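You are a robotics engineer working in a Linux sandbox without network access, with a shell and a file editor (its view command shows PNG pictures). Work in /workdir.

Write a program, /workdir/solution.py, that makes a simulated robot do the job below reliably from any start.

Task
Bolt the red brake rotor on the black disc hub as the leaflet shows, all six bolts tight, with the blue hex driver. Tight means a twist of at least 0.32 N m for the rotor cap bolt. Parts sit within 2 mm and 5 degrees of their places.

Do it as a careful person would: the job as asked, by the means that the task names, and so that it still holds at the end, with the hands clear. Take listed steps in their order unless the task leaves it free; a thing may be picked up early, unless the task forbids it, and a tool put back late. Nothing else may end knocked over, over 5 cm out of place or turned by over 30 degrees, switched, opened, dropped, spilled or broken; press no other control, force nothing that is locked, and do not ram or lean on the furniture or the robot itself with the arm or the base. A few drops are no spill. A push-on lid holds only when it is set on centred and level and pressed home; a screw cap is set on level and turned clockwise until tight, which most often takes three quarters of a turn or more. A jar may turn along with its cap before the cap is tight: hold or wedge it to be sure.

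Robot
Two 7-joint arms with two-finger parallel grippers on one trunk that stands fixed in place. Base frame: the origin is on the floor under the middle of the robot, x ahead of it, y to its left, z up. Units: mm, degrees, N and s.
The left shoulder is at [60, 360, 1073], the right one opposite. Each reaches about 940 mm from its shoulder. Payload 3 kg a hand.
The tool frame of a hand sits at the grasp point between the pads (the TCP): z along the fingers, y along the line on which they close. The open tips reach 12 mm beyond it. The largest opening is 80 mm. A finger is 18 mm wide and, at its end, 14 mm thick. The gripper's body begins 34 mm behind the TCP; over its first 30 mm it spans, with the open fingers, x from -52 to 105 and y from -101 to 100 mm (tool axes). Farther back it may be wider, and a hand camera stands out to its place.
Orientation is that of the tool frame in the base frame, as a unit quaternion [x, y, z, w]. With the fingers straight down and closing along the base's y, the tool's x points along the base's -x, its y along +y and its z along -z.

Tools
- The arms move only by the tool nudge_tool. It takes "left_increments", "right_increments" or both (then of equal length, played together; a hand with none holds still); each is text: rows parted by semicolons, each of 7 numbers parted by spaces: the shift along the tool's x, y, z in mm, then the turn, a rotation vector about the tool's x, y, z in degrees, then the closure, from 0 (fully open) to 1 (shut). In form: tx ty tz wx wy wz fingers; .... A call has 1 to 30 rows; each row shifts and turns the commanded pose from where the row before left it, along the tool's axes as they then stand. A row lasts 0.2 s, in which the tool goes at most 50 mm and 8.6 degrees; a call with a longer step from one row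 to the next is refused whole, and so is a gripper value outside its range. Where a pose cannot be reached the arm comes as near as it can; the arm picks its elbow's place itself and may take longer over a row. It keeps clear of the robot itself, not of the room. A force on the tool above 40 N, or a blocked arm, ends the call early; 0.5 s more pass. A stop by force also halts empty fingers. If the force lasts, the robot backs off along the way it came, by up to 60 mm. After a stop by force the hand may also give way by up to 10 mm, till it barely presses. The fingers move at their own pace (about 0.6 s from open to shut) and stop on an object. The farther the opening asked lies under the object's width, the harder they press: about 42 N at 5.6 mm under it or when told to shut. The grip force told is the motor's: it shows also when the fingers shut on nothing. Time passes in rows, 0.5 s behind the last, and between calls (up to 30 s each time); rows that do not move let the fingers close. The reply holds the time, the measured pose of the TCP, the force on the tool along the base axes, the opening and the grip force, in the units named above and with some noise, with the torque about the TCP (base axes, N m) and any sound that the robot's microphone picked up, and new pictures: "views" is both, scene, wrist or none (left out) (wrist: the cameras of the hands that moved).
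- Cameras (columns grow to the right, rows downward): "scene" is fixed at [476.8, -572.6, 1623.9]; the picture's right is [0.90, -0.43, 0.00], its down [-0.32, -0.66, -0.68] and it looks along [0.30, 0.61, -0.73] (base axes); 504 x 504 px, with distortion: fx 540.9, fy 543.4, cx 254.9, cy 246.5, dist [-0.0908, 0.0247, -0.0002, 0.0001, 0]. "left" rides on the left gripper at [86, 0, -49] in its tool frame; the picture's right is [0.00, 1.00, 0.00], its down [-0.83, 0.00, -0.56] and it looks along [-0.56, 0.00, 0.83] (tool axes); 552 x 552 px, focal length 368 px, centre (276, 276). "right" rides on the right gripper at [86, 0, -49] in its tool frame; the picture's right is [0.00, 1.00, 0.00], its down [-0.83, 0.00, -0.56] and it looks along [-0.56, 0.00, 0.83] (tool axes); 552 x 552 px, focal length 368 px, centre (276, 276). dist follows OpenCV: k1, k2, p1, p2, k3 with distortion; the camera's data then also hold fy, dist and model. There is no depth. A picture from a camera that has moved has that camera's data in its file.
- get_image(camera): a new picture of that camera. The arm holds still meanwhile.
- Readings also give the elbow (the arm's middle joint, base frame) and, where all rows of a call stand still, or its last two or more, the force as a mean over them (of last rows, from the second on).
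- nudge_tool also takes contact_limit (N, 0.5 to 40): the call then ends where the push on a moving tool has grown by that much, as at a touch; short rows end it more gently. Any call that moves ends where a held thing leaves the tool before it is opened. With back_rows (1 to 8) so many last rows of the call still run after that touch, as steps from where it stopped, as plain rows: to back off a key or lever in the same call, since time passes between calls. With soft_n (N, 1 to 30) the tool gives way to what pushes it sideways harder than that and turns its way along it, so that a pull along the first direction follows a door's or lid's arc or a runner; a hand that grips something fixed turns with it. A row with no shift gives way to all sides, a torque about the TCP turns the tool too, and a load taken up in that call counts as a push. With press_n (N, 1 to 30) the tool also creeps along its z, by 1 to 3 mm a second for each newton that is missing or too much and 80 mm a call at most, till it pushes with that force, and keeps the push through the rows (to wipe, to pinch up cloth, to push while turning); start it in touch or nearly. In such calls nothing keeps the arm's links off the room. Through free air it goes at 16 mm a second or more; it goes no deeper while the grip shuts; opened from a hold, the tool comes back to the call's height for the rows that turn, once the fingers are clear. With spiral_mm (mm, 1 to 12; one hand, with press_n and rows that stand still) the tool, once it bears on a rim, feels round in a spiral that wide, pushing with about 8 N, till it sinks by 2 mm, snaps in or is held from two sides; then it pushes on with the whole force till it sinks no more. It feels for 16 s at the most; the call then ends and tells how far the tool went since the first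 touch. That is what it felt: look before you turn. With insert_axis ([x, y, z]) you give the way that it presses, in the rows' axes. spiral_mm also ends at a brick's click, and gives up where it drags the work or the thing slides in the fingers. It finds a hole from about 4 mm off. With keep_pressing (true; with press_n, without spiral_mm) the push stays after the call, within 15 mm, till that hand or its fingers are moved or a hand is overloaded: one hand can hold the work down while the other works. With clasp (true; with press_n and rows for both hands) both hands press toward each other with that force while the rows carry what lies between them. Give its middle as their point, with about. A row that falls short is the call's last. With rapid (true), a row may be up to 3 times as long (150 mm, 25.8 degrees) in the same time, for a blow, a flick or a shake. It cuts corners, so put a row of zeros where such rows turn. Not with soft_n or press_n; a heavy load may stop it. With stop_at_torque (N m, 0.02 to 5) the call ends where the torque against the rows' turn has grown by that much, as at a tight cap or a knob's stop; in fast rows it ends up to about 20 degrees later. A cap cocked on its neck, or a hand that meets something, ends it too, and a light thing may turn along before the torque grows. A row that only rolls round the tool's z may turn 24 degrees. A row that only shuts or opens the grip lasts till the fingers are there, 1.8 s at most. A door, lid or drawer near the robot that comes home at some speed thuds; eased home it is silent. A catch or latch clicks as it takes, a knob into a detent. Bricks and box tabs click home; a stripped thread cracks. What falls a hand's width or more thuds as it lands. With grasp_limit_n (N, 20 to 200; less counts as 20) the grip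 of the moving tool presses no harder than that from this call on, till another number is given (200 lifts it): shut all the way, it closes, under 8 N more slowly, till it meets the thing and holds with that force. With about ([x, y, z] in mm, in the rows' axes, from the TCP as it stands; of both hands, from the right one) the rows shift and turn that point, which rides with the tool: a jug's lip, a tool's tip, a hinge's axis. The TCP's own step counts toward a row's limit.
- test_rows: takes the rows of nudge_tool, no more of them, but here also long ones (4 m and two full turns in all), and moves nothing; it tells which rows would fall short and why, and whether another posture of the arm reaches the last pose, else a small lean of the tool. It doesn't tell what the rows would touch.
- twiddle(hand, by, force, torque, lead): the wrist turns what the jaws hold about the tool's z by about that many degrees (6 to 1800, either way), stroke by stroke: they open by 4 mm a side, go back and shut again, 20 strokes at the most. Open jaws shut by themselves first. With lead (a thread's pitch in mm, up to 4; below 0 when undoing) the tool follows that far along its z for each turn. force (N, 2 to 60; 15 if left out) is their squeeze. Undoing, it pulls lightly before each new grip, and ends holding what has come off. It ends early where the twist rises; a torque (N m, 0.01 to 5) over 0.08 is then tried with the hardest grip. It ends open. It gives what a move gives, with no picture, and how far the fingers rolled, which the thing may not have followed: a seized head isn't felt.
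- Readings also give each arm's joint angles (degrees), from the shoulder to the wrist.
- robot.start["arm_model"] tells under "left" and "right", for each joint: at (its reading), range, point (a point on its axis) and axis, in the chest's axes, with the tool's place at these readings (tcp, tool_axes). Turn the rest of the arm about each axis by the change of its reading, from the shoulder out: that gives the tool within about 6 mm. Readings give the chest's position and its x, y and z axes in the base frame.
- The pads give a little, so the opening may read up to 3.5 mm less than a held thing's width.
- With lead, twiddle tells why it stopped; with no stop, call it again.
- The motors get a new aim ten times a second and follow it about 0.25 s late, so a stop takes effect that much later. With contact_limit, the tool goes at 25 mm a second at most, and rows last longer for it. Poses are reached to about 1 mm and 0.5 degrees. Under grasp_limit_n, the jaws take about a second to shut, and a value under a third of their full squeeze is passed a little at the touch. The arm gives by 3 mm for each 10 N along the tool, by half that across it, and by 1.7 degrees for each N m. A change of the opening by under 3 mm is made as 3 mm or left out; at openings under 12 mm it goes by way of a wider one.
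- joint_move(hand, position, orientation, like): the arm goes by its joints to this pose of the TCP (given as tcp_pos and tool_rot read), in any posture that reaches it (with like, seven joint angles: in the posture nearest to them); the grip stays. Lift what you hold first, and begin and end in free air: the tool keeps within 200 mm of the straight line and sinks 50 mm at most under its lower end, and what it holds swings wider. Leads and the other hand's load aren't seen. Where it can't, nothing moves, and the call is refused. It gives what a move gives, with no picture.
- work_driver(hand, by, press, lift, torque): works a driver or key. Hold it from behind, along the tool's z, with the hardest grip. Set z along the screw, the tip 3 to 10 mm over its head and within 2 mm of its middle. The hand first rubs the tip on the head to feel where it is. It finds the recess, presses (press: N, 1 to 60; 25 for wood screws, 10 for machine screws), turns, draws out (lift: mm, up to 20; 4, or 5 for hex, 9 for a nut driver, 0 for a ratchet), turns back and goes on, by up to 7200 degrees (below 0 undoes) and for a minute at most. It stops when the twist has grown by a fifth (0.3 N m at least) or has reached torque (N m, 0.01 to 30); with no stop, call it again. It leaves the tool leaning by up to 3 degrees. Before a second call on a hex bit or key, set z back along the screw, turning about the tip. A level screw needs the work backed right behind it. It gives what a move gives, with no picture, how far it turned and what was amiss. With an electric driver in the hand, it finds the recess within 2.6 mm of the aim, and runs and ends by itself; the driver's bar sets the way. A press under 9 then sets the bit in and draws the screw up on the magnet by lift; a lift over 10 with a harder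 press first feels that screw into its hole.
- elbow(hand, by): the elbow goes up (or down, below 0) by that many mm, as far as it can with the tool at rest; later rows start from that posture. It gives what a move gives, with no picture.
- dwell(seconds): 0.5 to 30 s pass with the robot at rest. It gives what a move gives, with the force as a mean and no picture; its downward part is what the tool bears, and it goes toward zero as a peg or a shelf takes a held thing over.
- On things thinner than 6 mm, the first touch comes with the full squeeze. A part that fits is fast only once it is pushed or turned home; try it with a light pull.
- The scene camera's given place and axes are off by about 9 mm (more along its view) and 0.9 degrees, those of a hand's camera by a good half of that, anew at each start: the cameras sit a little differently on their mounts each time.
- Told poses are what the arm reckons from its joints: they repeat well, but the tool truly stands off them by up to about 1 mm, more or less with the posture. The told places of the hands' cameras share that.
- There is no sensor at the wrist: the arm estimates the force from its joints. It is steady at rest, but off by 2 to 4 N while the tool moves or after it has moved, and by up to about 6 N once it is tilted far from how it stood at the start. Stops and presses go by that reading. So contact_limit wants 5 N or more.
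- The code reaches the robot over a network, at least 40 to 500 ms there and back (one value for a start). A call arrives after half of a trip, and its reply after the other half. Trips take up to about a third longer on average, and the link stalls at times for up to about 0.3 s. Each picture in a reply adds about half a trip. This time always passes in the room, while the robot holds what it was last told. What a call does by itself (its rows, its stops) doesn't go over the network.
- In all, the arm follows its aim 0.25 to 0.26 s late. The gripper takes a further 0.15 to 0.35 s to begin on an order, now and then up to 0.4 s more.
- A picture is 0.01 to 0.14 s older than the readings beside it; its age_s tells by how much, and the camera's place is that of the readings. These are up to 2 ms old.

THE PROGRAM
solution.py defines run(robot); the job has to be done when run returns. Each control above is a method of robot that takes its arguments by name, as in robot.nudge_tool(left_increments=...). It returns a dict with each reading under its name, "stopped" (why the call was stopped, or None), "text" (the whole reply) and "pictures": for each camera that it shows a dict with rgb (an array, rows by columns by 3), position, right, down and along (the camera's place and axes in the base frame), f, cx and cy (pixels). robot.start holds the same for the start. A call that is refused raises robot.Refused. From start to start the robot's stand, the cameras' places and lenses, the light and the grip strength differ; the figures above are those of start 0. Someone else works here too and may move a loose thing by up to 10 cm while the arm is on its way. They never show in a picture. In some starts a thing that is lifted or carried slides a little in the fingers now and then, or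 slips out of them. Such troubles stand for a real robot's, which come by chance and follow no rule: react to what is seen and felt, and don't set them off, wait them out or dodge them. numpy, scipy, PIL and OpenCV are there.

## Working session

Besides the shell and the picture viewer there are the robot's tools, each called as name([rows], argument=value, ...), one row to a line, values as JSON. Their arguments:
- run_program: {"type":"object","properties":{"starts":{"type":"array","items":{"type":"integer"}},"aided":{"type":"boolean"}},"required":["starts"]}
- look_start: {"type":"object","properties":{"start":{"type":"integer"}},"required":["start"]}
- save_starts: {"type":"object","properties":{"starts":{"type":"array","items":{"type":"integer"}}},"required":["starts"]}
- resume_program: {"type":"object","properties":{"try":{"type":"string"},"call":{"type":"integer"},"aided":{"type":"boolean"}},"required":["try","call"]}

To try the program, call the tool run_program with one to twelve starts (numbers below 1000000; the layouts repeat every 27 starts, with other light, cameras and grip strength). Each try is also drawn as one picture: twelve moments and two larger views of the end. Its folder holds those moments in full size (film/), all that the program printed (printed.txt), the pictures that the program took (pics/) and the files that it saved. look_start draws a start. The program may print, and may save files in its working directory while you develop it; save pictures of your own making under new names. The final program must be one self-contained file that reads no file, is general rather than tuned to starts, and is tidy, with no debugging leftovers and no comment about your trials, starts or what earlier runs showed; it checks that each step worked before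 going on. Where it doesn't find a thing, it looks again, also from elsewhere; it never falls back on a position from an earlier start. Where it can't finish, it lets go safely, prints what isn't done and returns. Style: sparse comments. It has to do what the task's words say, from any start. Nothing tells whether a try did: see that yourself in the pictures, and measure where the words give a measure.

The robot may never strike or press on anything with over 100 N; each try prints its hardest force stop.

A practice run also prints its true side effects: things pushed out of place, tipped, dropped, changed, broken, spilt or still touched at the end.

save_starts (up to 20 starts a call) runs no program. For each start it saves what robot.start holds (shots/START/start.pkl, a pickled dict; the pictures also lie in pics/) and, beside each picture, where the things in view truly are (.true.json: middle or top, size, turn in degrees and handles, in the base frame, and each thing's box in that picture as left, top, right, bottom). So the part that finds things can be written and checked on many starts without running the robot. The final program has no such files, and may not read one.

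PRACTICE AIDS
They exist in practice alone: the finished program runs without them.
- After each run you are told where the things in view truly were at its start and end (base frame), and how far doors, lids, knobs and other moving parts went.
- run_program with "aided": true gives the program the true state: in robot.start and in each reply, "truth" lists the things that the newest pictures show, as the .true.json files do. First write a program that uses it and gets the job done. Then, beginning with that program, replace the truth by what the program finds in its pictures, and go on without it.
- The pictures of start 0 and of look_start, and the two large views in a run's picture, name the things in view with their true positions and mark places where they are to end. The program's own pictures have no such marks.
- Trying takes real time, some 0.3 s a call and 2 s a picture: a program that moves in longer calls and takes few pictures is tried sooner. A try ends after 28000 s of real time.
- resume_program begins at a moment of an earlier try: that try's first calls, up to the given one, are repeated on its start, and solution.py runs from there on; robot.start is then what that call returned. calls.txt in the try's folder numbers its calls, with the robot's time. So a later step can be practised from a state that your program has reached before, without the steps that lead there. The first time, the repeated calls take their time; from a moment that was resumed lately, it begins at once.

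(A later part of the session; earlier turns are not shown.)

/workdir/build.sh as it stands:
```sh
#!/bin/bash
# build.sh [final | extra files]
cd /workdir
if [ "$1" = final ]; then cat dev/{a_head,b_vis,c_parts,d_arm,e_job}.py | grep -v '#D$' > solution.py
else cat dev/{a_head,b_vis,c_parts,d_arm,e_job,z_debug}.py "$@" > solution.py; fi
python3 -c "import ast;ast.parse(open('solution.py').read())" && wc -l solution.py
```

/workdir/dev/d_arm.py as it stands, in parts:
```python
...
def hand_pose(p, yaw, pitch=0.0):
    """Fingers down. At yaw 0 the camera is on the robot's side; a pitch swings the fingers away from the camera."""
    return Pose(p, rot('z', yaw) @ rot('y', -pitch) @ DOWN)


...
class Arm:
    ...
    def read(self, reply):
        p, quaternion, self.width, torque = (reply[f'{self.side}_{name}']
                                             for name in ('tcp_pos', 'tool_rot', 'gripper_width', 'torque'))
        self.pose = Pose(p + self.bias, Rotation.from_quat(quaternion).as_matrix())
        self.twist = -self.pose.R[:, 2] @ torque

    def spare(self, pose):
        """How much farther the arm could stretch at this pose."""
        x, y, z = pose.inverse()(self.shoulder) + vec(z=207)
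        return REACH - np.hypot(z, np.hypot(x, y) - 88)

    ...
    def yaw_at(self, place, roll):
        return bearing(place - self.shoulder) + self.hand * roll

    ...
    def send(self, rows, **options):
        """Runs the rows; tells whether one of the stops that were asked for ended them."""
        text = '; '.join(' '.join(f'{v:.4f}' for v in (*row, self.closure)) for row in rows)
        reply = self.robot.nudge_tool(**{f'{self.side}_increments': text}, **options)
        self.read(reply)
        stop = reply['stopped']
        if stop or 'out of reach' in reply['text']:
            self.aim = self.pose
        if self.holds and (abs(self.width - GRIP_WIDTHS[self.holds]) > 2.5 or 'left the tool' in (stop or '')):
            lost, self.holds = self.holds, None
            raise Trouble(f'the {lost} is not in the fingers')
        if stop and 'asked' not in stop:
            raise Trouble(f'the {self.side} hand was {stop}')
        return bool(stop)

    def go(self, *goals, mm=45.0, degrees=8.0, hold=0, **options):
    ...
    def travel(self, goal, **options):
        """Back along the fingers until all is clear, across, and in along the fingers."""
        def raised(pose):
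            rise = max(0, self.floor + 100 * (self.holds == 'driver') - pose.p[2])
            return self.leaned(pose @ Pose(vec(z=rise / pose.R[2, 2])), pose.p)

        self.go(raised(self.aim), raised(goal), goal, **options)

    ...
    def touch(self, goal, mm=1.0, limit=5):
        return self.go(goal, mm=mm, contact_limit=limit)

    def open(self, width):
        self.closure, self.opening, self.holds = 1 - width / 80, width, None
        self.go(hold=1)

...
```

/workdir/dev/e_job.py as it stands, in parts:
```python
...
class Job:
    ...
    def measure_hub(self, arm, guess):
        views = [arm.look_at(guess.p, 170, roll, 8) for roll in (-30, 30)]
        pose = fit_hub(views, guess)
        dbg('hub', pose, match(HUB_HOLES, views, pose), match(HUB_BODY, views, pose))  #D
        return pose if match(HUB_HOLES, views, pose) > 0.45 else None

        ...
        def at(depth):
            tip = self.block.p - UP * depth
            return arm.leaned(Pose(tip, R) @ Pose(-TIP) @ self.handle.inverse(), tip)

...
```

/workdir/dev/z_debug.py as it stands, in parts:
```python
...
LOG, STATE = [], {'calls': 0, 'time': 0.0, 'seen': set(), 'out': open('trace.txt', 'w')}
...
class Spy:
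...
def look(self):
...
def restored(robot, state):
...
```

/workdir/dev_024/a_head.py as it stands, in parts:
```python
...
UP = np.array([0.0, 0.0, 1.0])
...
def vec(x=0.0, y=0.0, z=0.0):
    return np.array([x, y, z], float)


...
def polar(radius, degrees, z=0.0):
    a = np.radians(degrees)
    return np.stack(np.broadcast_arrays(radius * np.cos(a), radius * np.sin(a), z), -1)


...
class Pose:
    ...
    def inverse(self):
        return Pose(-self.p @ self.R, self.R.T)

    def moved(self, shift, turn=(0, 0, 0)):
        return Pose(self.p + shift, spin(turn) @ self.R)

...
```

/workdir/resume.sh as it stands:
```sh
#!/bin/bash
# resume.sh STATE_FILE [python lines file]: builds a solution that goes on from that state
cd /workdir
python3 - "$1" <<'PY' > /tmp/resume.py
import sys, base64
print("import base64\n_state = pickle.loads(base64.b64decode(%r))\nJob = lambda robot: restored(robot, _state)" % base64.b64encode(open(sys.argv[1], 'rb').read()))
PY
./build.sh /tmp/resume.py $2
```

```bash
cd /workdir; cat > /tmp/x.py <<'EOF'

def run(robot):
    robot = Spy(robot)
    job = restored(robot, _state)
    arm, hub = job.right, job.at['hub']
    def truth():
        for c in ('right',):
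          for t in robot.get_image(camera=c)['truth']:
            if 'hub' in t['name']: print('   hub', t['centre'], t['yaw'], t['tilt'], t['foot_top_z'])
    def say(what):
        r = STATE['reply']
        print(what, 'e', arm.pose.p - arm.aim.p, 'f', r['right_ft_force'], 'w', arm.width, 'g', r['right_grasp_force'], r['stopped'], r['right_joint angles'])
    yaw = arm.yaw_at(hub.p, 0)
    R = hand_pose(hub.p, yaw, 40).R
    grip = Pose(hub.p + polar(-7, yaw, -19.8) - R @ vec(-9, 0, -4.75), R)
    print(arm.spare(grip))
    arm.open(80)
    arm.travel(grip @ Pose(vec(z=-45)), hold=2); say('back')
    arm.look()
    print(arm.touch(grip, 3, 6)); say('at'); truth()
    for w in (60, 52, 46):
        arm.open(w); say(w)
    truth()
    for z in (3, 6, 9, 12, 16, 20):
        arm.go(grip.moved(UP * z), mm=2, hold=3); say(z)
    truth()
    arm.closure = 1; arm.go(hold=2); say('shut'); truth()
    arm.go(grip.moved(vec(-125, 0, 20)), mm=8, hold=3); say('carried'); truth()
    arm.go(grip.moved(vec(-125, 0, 0)), mm=2, hold=3); say('down'); truth()
    arm.open(80); truth()
    arm.go(arm.aim @ Pose(vec(z=-45)), mm=10); truth()
EOF
./resume.sh runs/025_start104/state_0033_survey.pkl /tmp/x.py
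```

```text
1244 solution.py
```

resume_program(try="025_start104", call=33, aided=true)

```text
start 104: the program ran to its end; ended at 87 s after 26 calls; force stops 0; side effects: none; picture: runs/028_start104/film.png
truly, at the start (base frame, mm): red brake rotor middle [810.0, 140.0, 838.0], turned -70.0 degrees; rotor cap bolt middle [740.0, -130.0, 825.0], turned -90.0 degrees; rotor cap bolt middle [740.0, -158.0, 825.0], turned -90.0 degrees; rotor cap bolt middle [740.0, -186.0, 825.0], turned -90.0 degrees; rotor cap bolt middle [740.0, -214.0, 825.0], turned -90.0 degrees; rotor cap bolt middle [740.0, -242.0, 825.0], turned -90.0 degrees; rotor cap bolt middle [740.0, -270.0, 825.0], turned -90.0 degrees; green star driver middle [780.0, 429.0, 806.0], turned -90.0 degrees; black disc hub middle [835.0, -30.0, 877.0], turned -90.0 degrees; rotor job board middle [790.0, -30.0, 824.0], turned -90.0 degrees
truly, at the end (base frame, mm): red brake rotor middle [810.0, 140.0, 838.0], turned -70.0 degrees; rotor cap bolt middle [740.0, -130.0, 825.0], turned -90.0 degrees; rotor cap bolt middle [740.0, -186.0, 825.0], turned -90.0 degrees; rotor cap bolt middle [740.0, -214.0, 825.0], turned -90.0 degrees; rotor cap bolt middle [740.0, -242.0, 825.0], turned -90.0 degrees; rotor cap bolt middle [740.0, -270.0, 825.0], turned -90.0 degrees; black disc hub middle [701.0, -33.0, 877.0], turned -90.0 degrees; rotor job board middle [790.0, -30.0, 824.0], turned -90.0 degrees; blue hex driver middle [850.0, -220.0, 871.0], turned -90.0 degrees; rotor leaflet middle [1010.0, -280.0, 933.0], turned -90.0 degrees; green star driver middle [780.0, 429.0, 806.0], turned -90.0 degrees
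74.51235397768653
back e [-0.04 -0.01  0.34] f [-3.1, -0.1, 0.6] w 80.0 g 0.0 None [19.2, 42.3, 3.4, 92.9, -11.0, 5.0, 8.6]
False
at e [-0.11  0.51  0.51] f [-1.4, -0.8, 0.1] w 80.0 g 0.0 None [19.6, 50.9, 3.3, 82.8, -10.7, 6.4, 8.0]
   hub [835.0, -30.0, 877.0] -90.0 0 [809.0, 945.0]
60 e [-0.11  0.51  0.11] f [-1.1, -1.1, 0.2] w 60.0 g 0.0 None [19.6, 50.9, 3.3, 82.8, -10.7, 6.4, 8.1]
52 e [-0.11 -0.39  0.21] f [-2.9, -2.0, 1.1] w 55.2 g 17.8 None [19.5, 50.9, 3.4, 82.9, -10.7, 6.4, 7.9]
46 e [-0.51 -0.59  0.21] f [-2.4, -2.5, 0.6] w 55.0 g 22.0 None [19.4, 50.8, 3.5, 83.0, -10.7, 6.3, 7.9]
   hub [835.0, -30.0, 877.0] -90.0 0 [809.0, 945.0]
3 e [-1.11 -0.69 -2.49] f [-6.6, -3.9, -2.8] w 54.8 g 22.0 None [19.4, 50.7, 3.5, 83.2, -10.7, 6.5, 7.9]
6 e [-1.31 -0.89 -5.39] f [-8.0, -3.9, -7.0] w 54.5 g 21.6 None [19.3, 50.6, 3.6, 83.1, -10.6, 6.8, 7.8]
9 e [-0.91 -0.99 -7.99] f [-4.9, -2.5, -10.5] w 54.5 g 22.3 None [19.1, 50.6, 3.9, 83.0, -10.6, 7.3, 7.6]
12 e [ 1.39  0.21 -6.49] f [-1.9, -2.5, -17.1] w 54.5 g 21.7 None [19.2, 50.5, 3.8, 82.5, -10.6, 7.6, 7.7]
16 e [-0.11  0.01  0.01] f [-1.9, -2.2, -20.5] w 54.5 g 21.4 None [19.2, 49.1, 3.9, 83.4, -10.5, 8.1, 7.7]
20 e [ 0.39 -0.19 -0.29] f [-2.0, -2.6, -19.7] w 54.5 g 20.9 None [19.1, 48.8, 4.0, 83.4, -10.5, 8.4, 7.6]
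   hub [834.0, -31.0, 895.0] -90.0 6 [819.0, 971.0]
shut e [ 0.39 -0.19 -0.29] f [-2.0, -2.6, -19.7] w 54.5 g 21.2 None [19.1, 48.8, 4.0, 83.4, -10.5, 8.4, 7.6]
   hub [834.0, -31.0, 895.0] -90.0 6 [819.0, 971.0]
carried e [0.89 1.31 0.01] f [-1.9, -2.4, -19.7] w 54.5 g 21.5 None [32.8, 32.2, -7.8, 113.9, -11.2, -5.8, 16.3]
   hub [709.0, -29.0, 895.0] -90.0 7 [819.0, 972.0]
down e [-1.11  0.21  7.91] f [-9.1, -6.1, -3.9] w 54.5 g 21.1 None [33.0, 33.7, -8.1, 114.3, -11.0, -8.3, 16.5]
   hub [708.0, -30.0, 884.0] -90.0 5 [809.0, 958.0]
   hub [701.0, -33.0, 877.0] -90.0 0 [809.0, 945.0]
   hub [701.0, -33.0, 877.0] -90.0 0 [809.0, 945.0]
```

```bash
cd /workdir; ls runs/028_start104/pics | head -20; python3 - <<'EOF'
import cv2, glob, numpy as np
fs = sorted(glob.glob('/workdir/runs/028_start104/pics/*right.png'))
ims=[cv2.imread(f) for f in fs]
print(fs)
cv2.imwrite('/workdir/v/a.png', np.hstack([ims[i] for i in (1,2,3)]))
EOF
```

```text
042_right.json
042_right.png
045_right.json
045_right.png
048_right.json
048_right.png
052_right.json
052_right.png
061_right.json
061_right.png
063_right.json
063_right.png
066_right.json
066_right.png
068_right.json
068_right.png
071_right.json
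071_right.png
073_right.json
073_right.png
['/workdir/runs/028_start104/pics/042_right.png', '/workdir/runs/028_start104/pics/045_right.png', '/workdir/runs/028_start104/pics/048_right.png', '/workdir/runs/028_start104/pics/052_right.png', '/workdir/runs/028_start104/pics/061_right.png', '/workdir/runs/028_start104/pics/063_right.png', '/workdir/runs/028_start104/pics/066_right.png', '/workdir/runs/028_start104/pics/068_right.png', '/workdir/runs/028_start104/pics/071_right.png', '/workdir/runs/028_start104/pics/073_right.png']
```

View /workdir/v/a.png

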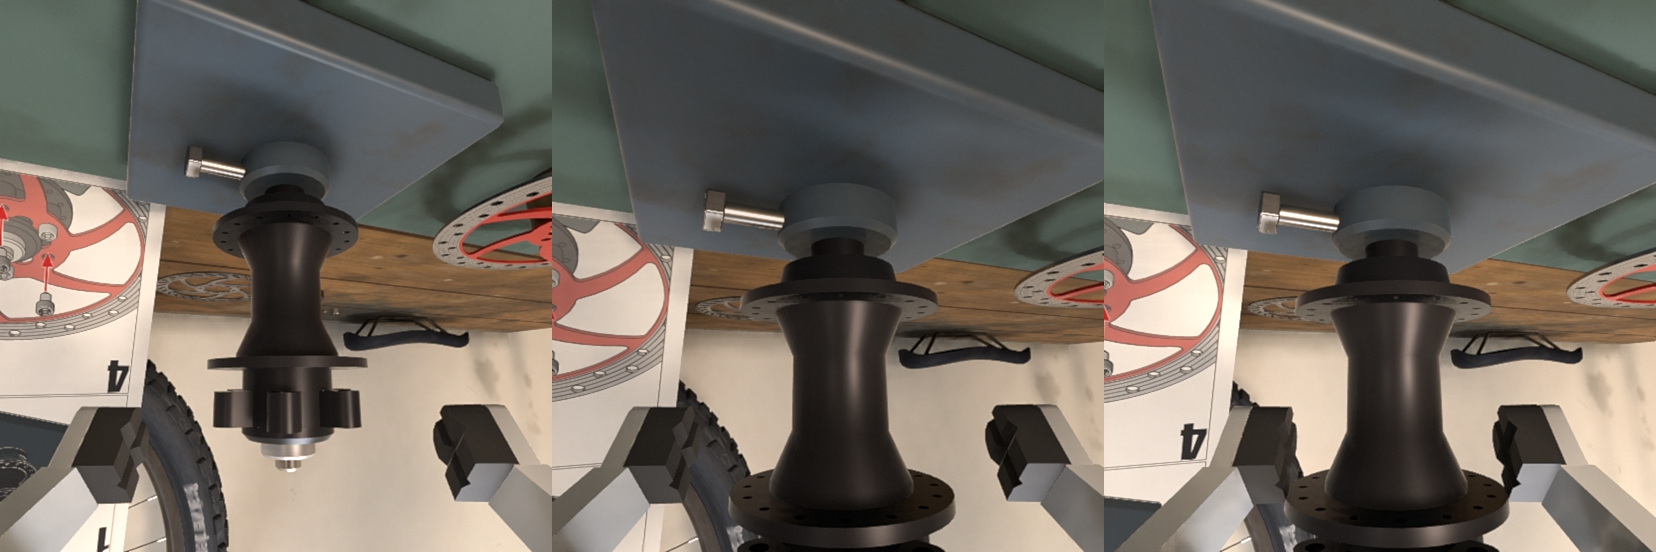

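```bash
cd /workdir; cat > /tmp/x.py <<'EOF'

def run(robot):
    robot = Spy(robot)
    job = restored(robot, _state)
    arm, hub = job.right, job.at['hub']
    def truth():
        for t in robot.get_image(camera='right')['truth']:
            if 'hub' in t['name']: print('   hub', t['centre'], t['yaw'], t['tilt'], t['foot_top_z'])
    yaw = arm.yaw_at(hub.p, 0)
    first = True
    for pitch, s, gap in ((40, 7, -4), (40, 7, -1), (40, 7, 1.5), (40, 7, 3.5), (40, 7, 6), (40, 3, 1.5), (40, 12, 1.5), (40, 12, 4), (40, 12, 7), (50, 7, 1.5), (50, 7, 4), (50, 7, 7), (50, 12, 10), (30, 7, 1.5), (30, 7, 4)):
        R = hand_pose(hub.p, yaw, pitch).R
        grip = Pose(hub.p + polar(-s, yaw, -18.3 - gap) - R @ vec(-9, 0, -4.75), R)
        arm.open(70)
        (arm.travel if first else arm.go)(grip @ Pose(vec(z=-15)), hold=1); first = False
        stopped = arm.touch(grip, 1.5, 6)
        short = grip.inverse()(arm.pose.p)
        arm.open(36); arm.go(hold=1)
        r = STATE['reply']
        print((pitch, s, gap), stopped, 'short', short, 'w', arm.width, 'chord %.1f' % (2 * np.sqrt(29 ** 2 - s ** 2)), 'f', r['right_ft_force'], 'g', r['right_grasp_force'])
        arm.open(70)
        arm.go(grip @ Pose(vec(z=-15)))
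    truth()
EOF
./resume.sh runs/025_start104/state_0033_survey.pkl /tmp/x.py
```

```text
1236 solution.py
```

resume_program(try="025_start104", call=33, aided=true)

```text
start 104: the program crashed; ended at 85 s after 25 calls; force stops 0; side effects: disc hub is still touched; picture: runs/029_start104/film.png
truly, at the start (base frame, mm): red brake rotor middle [810.0, 140.0, 838.0], turned -70.0 degrees; rotor cap bolt middle [740.0, -130.0, 825.0], turned -90.0 degrees; rotor cap bolt middle [740.0, -158.0, 825.0], turned -90.0 degrees; rotor cap bolt middle [740.0, -186.0, 825.0], turned -90.0 degrees; rotor cap bolt middle [740.0, -214.0, 825.0], turned -90.0 degrees; rotor cap bolt middle [740.0, -242.0, 825.0], turned -90.0 degrees; rotor cap bolt middle [740.0, -270.0, 825.0], turned -90.0 degrees; green star driver middle [780.0, 429.0, 806.0], turned -90.0 degrees; black disc hub middle [835.0, -30.0, 877.0], turned -90.0 degrees; rotor job board middle [790.0, -30.0, 824.0], turned -90.0 degrees
truly, at the end (base frame, mm): red brake rotor middle [810.0, 140.0, 838.0], turned -70.0 degrees; rotor cap bolt middle [740.0, -186.0, 825.0], turned -90.0 degrees; rotor cap bolt middle [740.0, -214.0, 825.0], turned -90.0 degrees; rotor cap bolt middle [740.0, -242.0, 825.0], turned -90.0 degrees; rotor cap bolt middle [740.0, -270.0, 825.0], turned -90.0 degrees; black disc hub middle [835.0, -30.0, 877.0], turned -90.0 degrees; rotor job board middle [790.0, -30.0, 824.0], turned -90.0 degrees; blue hex driver middle [850.0, -220.0, 871.0], turned -90.0 degrees; rotor leaflet middle [1010.0, -280.0, 933.0], turned -90.0 degrees; slotted brake rotor middle [1175.0, 25.0, 801.0], turned -80.0 degrees; green star driver middle [780.0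, 429.0, 806.0], turned -90.0 degrees
(40, 7, -4) False short [ 0.09 -0.03 -0.35] w 56.8 chord 56.3 f [-2.6, -3.2, -0.8] g 23.4
(40, 7, -1) False short [-0.17 -0.03 -0.66] w 55.8 chord 56.3 f [-2.6, -2.6, 0.9] g 22.4
(40, 7, 1.5) False short [-0.13 -0.23  0.1 ] w 55.0 chord 56.3 f [-4.2, -3.4, 2.5] g 22.8
Traceback (most recent call last):
  File "solution.py", line 1231, in run
    arm.open(36); arm.go(hold=1)
    ~~~~~~~~^^^^
  File "solution.py", line 576, in open
    self.go(hold=1)
    ~~~~~~~^^^^^^^^
  File "solution.py", line 540, in go
    if self.send(rows, **options):
       ~~~~~~~~~^^^^^^^^^^^^^^^^^
  File "solution.py", line 1150, in send
    return _send(self, rows, **options)
  File "solution.py", line 524, in send
    raise Trouble(f'the {self.side} hand was {stop}')
<run_path>.Trouble: the right hand was stopped in row 1 (right hand): the held thing left the tool; the commanded pose is now the measured one
```

```bash
cd /workdir; python3 - <<'EOF'
s=open('/tmp/x.py').read()
s=s.replace("        arm.open(36); arm.go(hold=1)\n", """        try:
            arm.open(36)
        except Trouble: print('left', arm.width)
        arm.go(hold=1)
""").replace("(40, 7, -4), (40, 7, -1), (40, 7, 1.5), ", "(40, 7, 2.5), ")
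open('/tmp/x.py','w').write(s)
EOF
./resume.sh runs/025_start104/state_0033_survey.pkl /tmp/x.py
```

```text
1239 solution.py
```

resume_program(try="025_start104", call=33, aided=true)

```text
start 104: the program crashed; ended at 161 s after 87 calls; force stops 1, the hardest at 40 N; side effects: disc hub is still touched; picture: runs/030_start104/film.png
truly, at the start (base frame, mm): red brake rotor middle [810.0, 140.0, 838.0], turned -70.0 degrees; rotor cap bolt middle [740.0, -130.0, 825.0], turned -90.0 degrees; rotor cap bolt middle [740.0, -158.0, 825.0], turned -90.0 degrees; rotor cap bolt middle [740.0, -186.0, 825.0], turned -90.0 degrees; rotor cap bolt middle [740.0, -214.0, 825.0], turned -90.0 degrees; rotor cap bolt middle [740.0, -242.0, 825.0], turned -90.0 degrees; rotor cap bolt middle [740.0, -270.0, 825.0], turned -90.0 degrees; green star driver middle [780.0, 429.0, 806.0], turned -90.0 degrees; black disc hub middle [835.0, -30.0, 877.0], turned -90.0 degrees; rotor job board middle [790.0, -30.0, 824.0], turned -90.0 degrees
truly, at the end (base frame, mm): red brake rotor middle [810.0, 140.0, 838.0], turned -70.0 degrees; rotor cap bolt middle [740.0, -186.0, 825.0], turned -90.0 degrees; rotor cap bolt middle [740.0, -214.0, 825.0], turned -90.0 degrees; rotor cap bolt middle [740.0, -242.0, 825.0], turned -90.0 degrees; rotor cap bolt middle [740.0, -270.0, 825.0], turned -90.0 degrees; black disc hub middle [835.0, -30.0, 877.0], turned -90.0 degrees; rotor job board middle [790.0, -30.0, 824.0], turned -90.0 degrees; blue hex driver middle [850.0, -220.0, 871.0], turned -90.0 degrees; rotor leaflet middle [1010.0, -280.0, 933.0], turned -90.0 degrees; slotted brake rotor middle [1175.0, 25.0, 801.0], turned -80.0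 degrees; green star driver middle [780.0, 429.0, 806.0], turned -90.0 degrees
(40, 7, 2.5) False short [ 0.05  0.02 -0.19] w 54.5 chord 56.3 f [-3.5, -0.9, -0.5] g 23.7
(40, 7, 3.5) False short [-0.76 -0.54 -0.68] w 54.5 chord 56.3 f [-7.2, -2.4, 2.6] g 22.8
left 36.0
(40, 7, 6) True short [-0.57 -0.04 -2.67] w 36.0 chord 56.3 f [-3.0, -2.5, 1.4] g 0.0
(40, 3, 1.5) True short [-0.5  -0.26 -1.68] w 56.5 chord 57.7 f [-3.1, -1.6, 2.8] g 23.1
(40, 12, 1.5) False short [1.37 0.54 0.54] w 35.8 chord 52.8 f [-5.5, -3.2, -1.5] g 0.5
(40, 12, 4) False short [1.59 0.88 0.35] w 35.8 chord 52.8 f [-0.7, -0.9, 1.1] g 0.0
(40, 12, 7) False short [1.09 0.09 0.25] w 35.8 chord 52.8 f [-3.7, -1.9, -0.1] g 0.1
(50, 7, 1.5) False short [1.21 0.42 0.37] w 54.2 chord 56.3 f [-2.7, -4.8, -0.2] g 22.6
(50, 7, 4) True short [ 0.97 -0.35 -0.12] w 36.5 chord 56.3 f [-1.3, -2.6, -0.5] g 0.8
(50, 7, 7) True short [ 0.08  0.8  -1.08] w 35.5 chord 56.3 f [-2.3, -2.1, -0.2] g 0.6
(50, 12, 10) False short [ 0.08 -0.57  0.01] w 35.5 chord 52.8 f [-2.3, -2.6, 0.6] g 0.1
(30, 7, 1.5) False short [-0.22 -0.68  0.12] w 55.0 chord 56.3 f [-3.3, 1.0, -0.6] g 23.0
Traceback (most recent call last):
  File "solution.py", line 1229, in run
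    stopped = arm.touch(grip, 1.5, 6)
  File "solution.py", line 572, in touch
    return self.go(goal, mm=mm, contact_limit=limit)
           ~~~~~~~^^^^^^^^^^^^^^^^^^^^^^^^^^^^^^^^^^
  File "solution.py", line 540, in go
    if self.send(rows, **options):
       ~~~~~~~~~^^^^^^^^^^^^^^^^^
  File "solution.py", line 1150, in send
    return _send(self, rows, **options)
  File "solution.py", line 524, in send
    raise Trouble(f'the {self.side} hand was {stop}')
<run_path>.Trouble: the right hand was stopped in row 10 (right hand): the force on the tool passed its limit at 40 N (the readings are from after the stop); the commanded pose is now the measured one
```

```bash
cd /workdir; python3 - <<'EOF'
def sub(path, old, new):
    s = open(path).read()
    assert s.count(old) == 1, (path, old, s.count(old))
    open(path, 'w').write(s.replace(old, new))
sub('dev/d_arm.py', """        if stop and 'asked' not in stop:
""", """        if stop and 'asked' not in stop and 'left the tool' not in stop:
""")
sub('dev/d_arm.py', """        p, quaternion, self.width, torque = (reply[f'{self.side}_{name}']
                                             for name in ('tcp_pos', 'tool_rot', 'gripper_width', 'torque'))
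""", """        names = 'tcp_pos', 'tool_rot', 'gripper_width', 'ft_force', 'torque'
        p, quaternion, self.width, self.force, torque = (reply[f'{self.side}_{name}'] for name in names)
""")
EOF
cat > /tmp/x.py <<'EOF'

def run(robot):
    robot = Spy(robot)
    job = restored(robot, _state)
    arm, hub = job.right, job.at['hub']
    def truth():
        for t in robot.get_image(camera='right')['truth']:
            if 'hub' in t['name']: print('   hub', t['centre'], t['yaw'], t['tilt'], t['foot_top_z']); return t
    def say(what):
        r = STATE['reply']
        print(what, 'e', arm.pose.p - arm.aim.p, 'f', r['right_ft_force'], 'w', arm.width, (r['stopped'] or '')[:70])
    for s, slide, back, shift in ((12, 0, 12, vec(-60)), (12, 4, 8, vec(-50, 30))):
        yaw = arm.yaw_at(hub.p, 0)
        R = hand_pose(hub.p, yaw, 40).R
        grip = Pose(hub.p + polar(-s, yaw, -18.3 - 4) - R @ vec(-9, 0, -4.75), R)
        arm.open(80)
        arm.travel(grip @ Pose(vec(z=-45)), hold=2)
        print(arm.touch(grip, 3, 8)); say('at')
        arm.open(40); say('closed')
        grip = grip.moved(polar(slide, yaw))
        for z in (2, 6, 12, 16, 22):
            arm.go(grip.moved(UP * z), mm=2, hold=3); say(z)
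        truth()
        arm.go(grip.moved(shift + UP * 22), mm=5, hold=3); say('carried'); truth()
        arm.go(grip.moved(shift + UP * 12), grip.moved(shift + polar(-back, yaw, 2)), mm=1.5, hold=3); say('down'); truth()
        arm.go(grip.moved(shift + polar(-back, yaw, 0)), mm=1.5, hold=3); say('down'); truth()
        arm.open(80)
        arm.go(arm.aim @ Pose(vec(z=-45)), mm=10); t = truth()
        print('offset', vec(*t['centre']) - hub.p - shift)
        hub = job.measure_hub(arm, hub.moved(shift + polar(-back, yaw)))
        print(hub)
EOF
./resume.sh runs/025_start104/state_0033_survey.pkl /tmp/x.py
```

```text
1244 solution.py
```

resume_program(try="025_start104", call=33, aided=true)

```text
start 104: the program crashed; ended at 87 s after 23 calls; force stops 0; side effects: disc hub tipped; disc hub on the floor; picture: runs/031_start104/film.png
truly, at the start (base frame, mm): red brake rotor middle [810.0, 140.0, 838.0], turned -70.0 degrees; rotor cap bolt middle [740.0, -130.0, 825.0], turned -90.0 degrees; rotor cap bolt middle [740.0, -158.0, 825.0], turned -90.0 degrees; rotor cap bolt middle [740.0, -186.0, 825.0], turned -90.0 degrees; rotor cap bolt middle [740.0, -214.0, 825.0], turned -90.0 degrees; rotor cap bolt middle [740.0, -242.0, 825.0], turned -90.0 degrees; rotor cap bolt middle [740.0, -270.0, 825.0], turned -90.0 degrees; green star driver middle [780.0, 429.0, 806.0], turned -90.0 degrees; black disc hub middle [835.0, -30.0, 877.0], turned -90.0 degrees; rotor job board middle [790.0, -30.0, 824.0], turned -90.0 degrees
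truly, at the end (base frame, mm): red brake rotor middle [810.0, 140.0, 838.0], turned -70.0 degrees; rotor cap bolt middle [740.0, -130.0, 825.0], turned -90.0 degrees; rotor cap bolt middle [740.0, -158.0, 825.0], turned -90.0 degrees; rotor cap bolt middle [740.0, -186.0, 825.0], turned -90.0 degrees; rotor cap bolt middle [740.0, -214.0, 825.0], turned -90.0 degrees; rotor cap bolt middle [740.0, -242.0, 825.0], turned -90.0 degrees; rotor cap bolt middle [740.0, -270.0, 825.0], turned -90.0 degrees; rotor job board middle [790.0, -30.0, 824.0], turned -90.0 degrees; blue hex driver middle [850.0, -220.0, 871.0], turned -90.0 degrees; rotor leaflet middle [1010.0, -280.0, 933.0], turned -90.0 degrees
False
at e [0.14 0.62 0.01] f [-0.5, -1.8, -0.8] w 80.0 
closed e [ 0.04  0.62 -0.09] f [-0.4, -1.8, -0.7] w 40.0 
2 e [ 0.04  0.52 -1.09] f [-1.6, -2.3, -4.5] w 40.0 
6 e [ 0.44  0.42 -4.79] f [-2.3, -2.9, -15.7] w 40.0 
12 e [ 1.34  0.22 -5.29] f [-0.2, -2.3, -19.0] w 40.0 
16 e [ 1.24  0.72 -6.19] f [-1.1, -0.7, -18.5] w 40.0 
22 e [ 1.34  0.02 -6.79] f [-3.4, -1.4, -17.5] w 40.0 
   hub [831.0, -33.0, 890.0] -90.0 10 [810.0, 970.0]
carried e [ 1.24  1.02 -5.59] f [-3.3, -2.0, -20.0] w 40.0 
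   hub [771.0, -32.0, 891.0] -90.0 10 [810.0, 972.0]
down e [ 1.18 -0.48  0.41] f [-5.7, -5.4, -10.5] w 40.2 
   hub [763.0, -37.0, 878.0] -88.0 1 [809.0, 948.0]
down e [ 1.18 -1.08  1.31] f [-6.6, -6.0, -8.5] w 40.5 
   hub [763.0, -38.0, 878.0] -88.0 0 [809.0, 946.0]
   hub [725.0, -23.0, 899.0] -80.0 18 [808.0, 990.0]
offset [-49.36   7.01 -30.5 ]
None
Traceback (most recent call last):
  File "solution.py", line 1226, in run
    yaw = arm.yaw_at(hub.p, 0)
                     ^^^^^
AttributeError: 'NoneType' object has no attribute 'p'
```

```bash
cd /workdir; tail -18 runs/031_start104/trace.txt | grep -v TRUE | cut -c1-230; python3 - <<'EOF'
import cv2, glob, numpy as np
fs = sorted(glob.glob('/workdir/runs/031_start104/pics/*right.png'))
ims=[cv2.imread(f) for f in fs]
cv2.imwrite('/workdir/v/a.png', np.hstack([ims[i] for i in (2,4,5)]))
EOF
```

```text
  37   58.7     r go 1 <819.83 -35.60 897.69 y-156.93 t40.04> e [ 0.04  0.62 -0.09] f [-0.40 -1.80 -0.70] tw 0.22 w 40.00 g 0.00  
  38   60.1     r go 4 <819.83 -35.70 898.69 y-157.08 t39.94> e [ 0.04  0.52 -1.09] f [-1.60 -2.30 -4.50] tw 0.20 w 40.00 g 0.00  
  39   61.7     r go 5 <820.23 -35.80 898.99 y-157.04 t39.98> e [ 0.44  0.42 -4.79] f [-2.30 -2.90 -15.70] tw 0.20 w 40.00 g 0.10  
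  40   63.5     r go 6 <821.13 -36.00 904.49 y-157.07 t39.78> e [ 1.34  0.22 -5.29] f [-0.20 -2.30 -19.00] tw 0.16 w 40.00 g 0.20  
  41   65.1     r go 5 <821.03 -35.50 907.59 y-157.00 t39.85> e [ 1.24  0.72 -6.19] f [-1.10 -0.70 -18.50] tw 0.18 w 40.00 g 0.10  
  42   66.9     r go 6 <821.13 -36.20 912.99 y-157.36 t39.85> e [ 1.34  0.02 -6.79] f [-3.40 -1.40 -17.50] tw 0.19 w 40.00 g 0.30  
  44   70.7     r go 15 <761.03 -35.20 914.19 y-157.32 t39.99> e [ 1.24  1.02 -5.59] f [-3.30 -2.00 -20.00] tw 0.23 w 40.00 g 0.60  
  46   75.7     r go 21 <749.93 -41.40 900.19 y-157.58 t40.49> e [ 1.18 -0.48  0.41] f [-5.70 -5.40 -10.50] tw 0.06 w 40.20 g 0.30  
  48   77.4     r go 5 <749.93 -42.00 899.09 y-157.58 t40.49> e [ 1.18 -1.08  1.31] f [-6.60 -6.00 -8.50] tw 0.07 w 40.50 g 0.40  
  50   79.2     r go 1 <752.33 -42.80 899.09 y-157.06 t40.55> e [ 3.58 -1.88  1.31] f [-0.50 -4.70 -10.30] tw 0.35 w 79.20 g 0.00  
  51   80.8     r go 5 <723.83 -50.40 927.99 y-156.18 t40.04> e [ 1.7   1.85 -4.26] f [-3.00 0.20 -16.50] tw 0.60 w 80.00 g 0.20  
  53   83.6     r go 10 <741.33 -32.10 1019.79 y174.47 t7.92> e [0.14 0.6  0.81] f [-2.40 -1.60 -0.20] tw 0.11 w 80.00 g 0.00  
  54   83.6     look 0 e [0.63 0.41 0.87] [ 0.08  0.05 -0.25] bias [-0.83  0.51  0.12]
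  55   86.3     r go 10 <750.57 -52.39 1019.82 y-125.06 t7.95> e [0.06 0.48 0.84] f [-2.20 -0.60 -0.30] tw 0.03 w 80.00 g 0.10  
  56   86.3     look 1 e [-0.21  0.69  0.94] [-0.07 -0.06  0.12] bias [-0.97  0.61  0.17]
  56   86.3 hub <766.68 -31.61 927.63 y3.29 t0.00> 0.06 0.04
```

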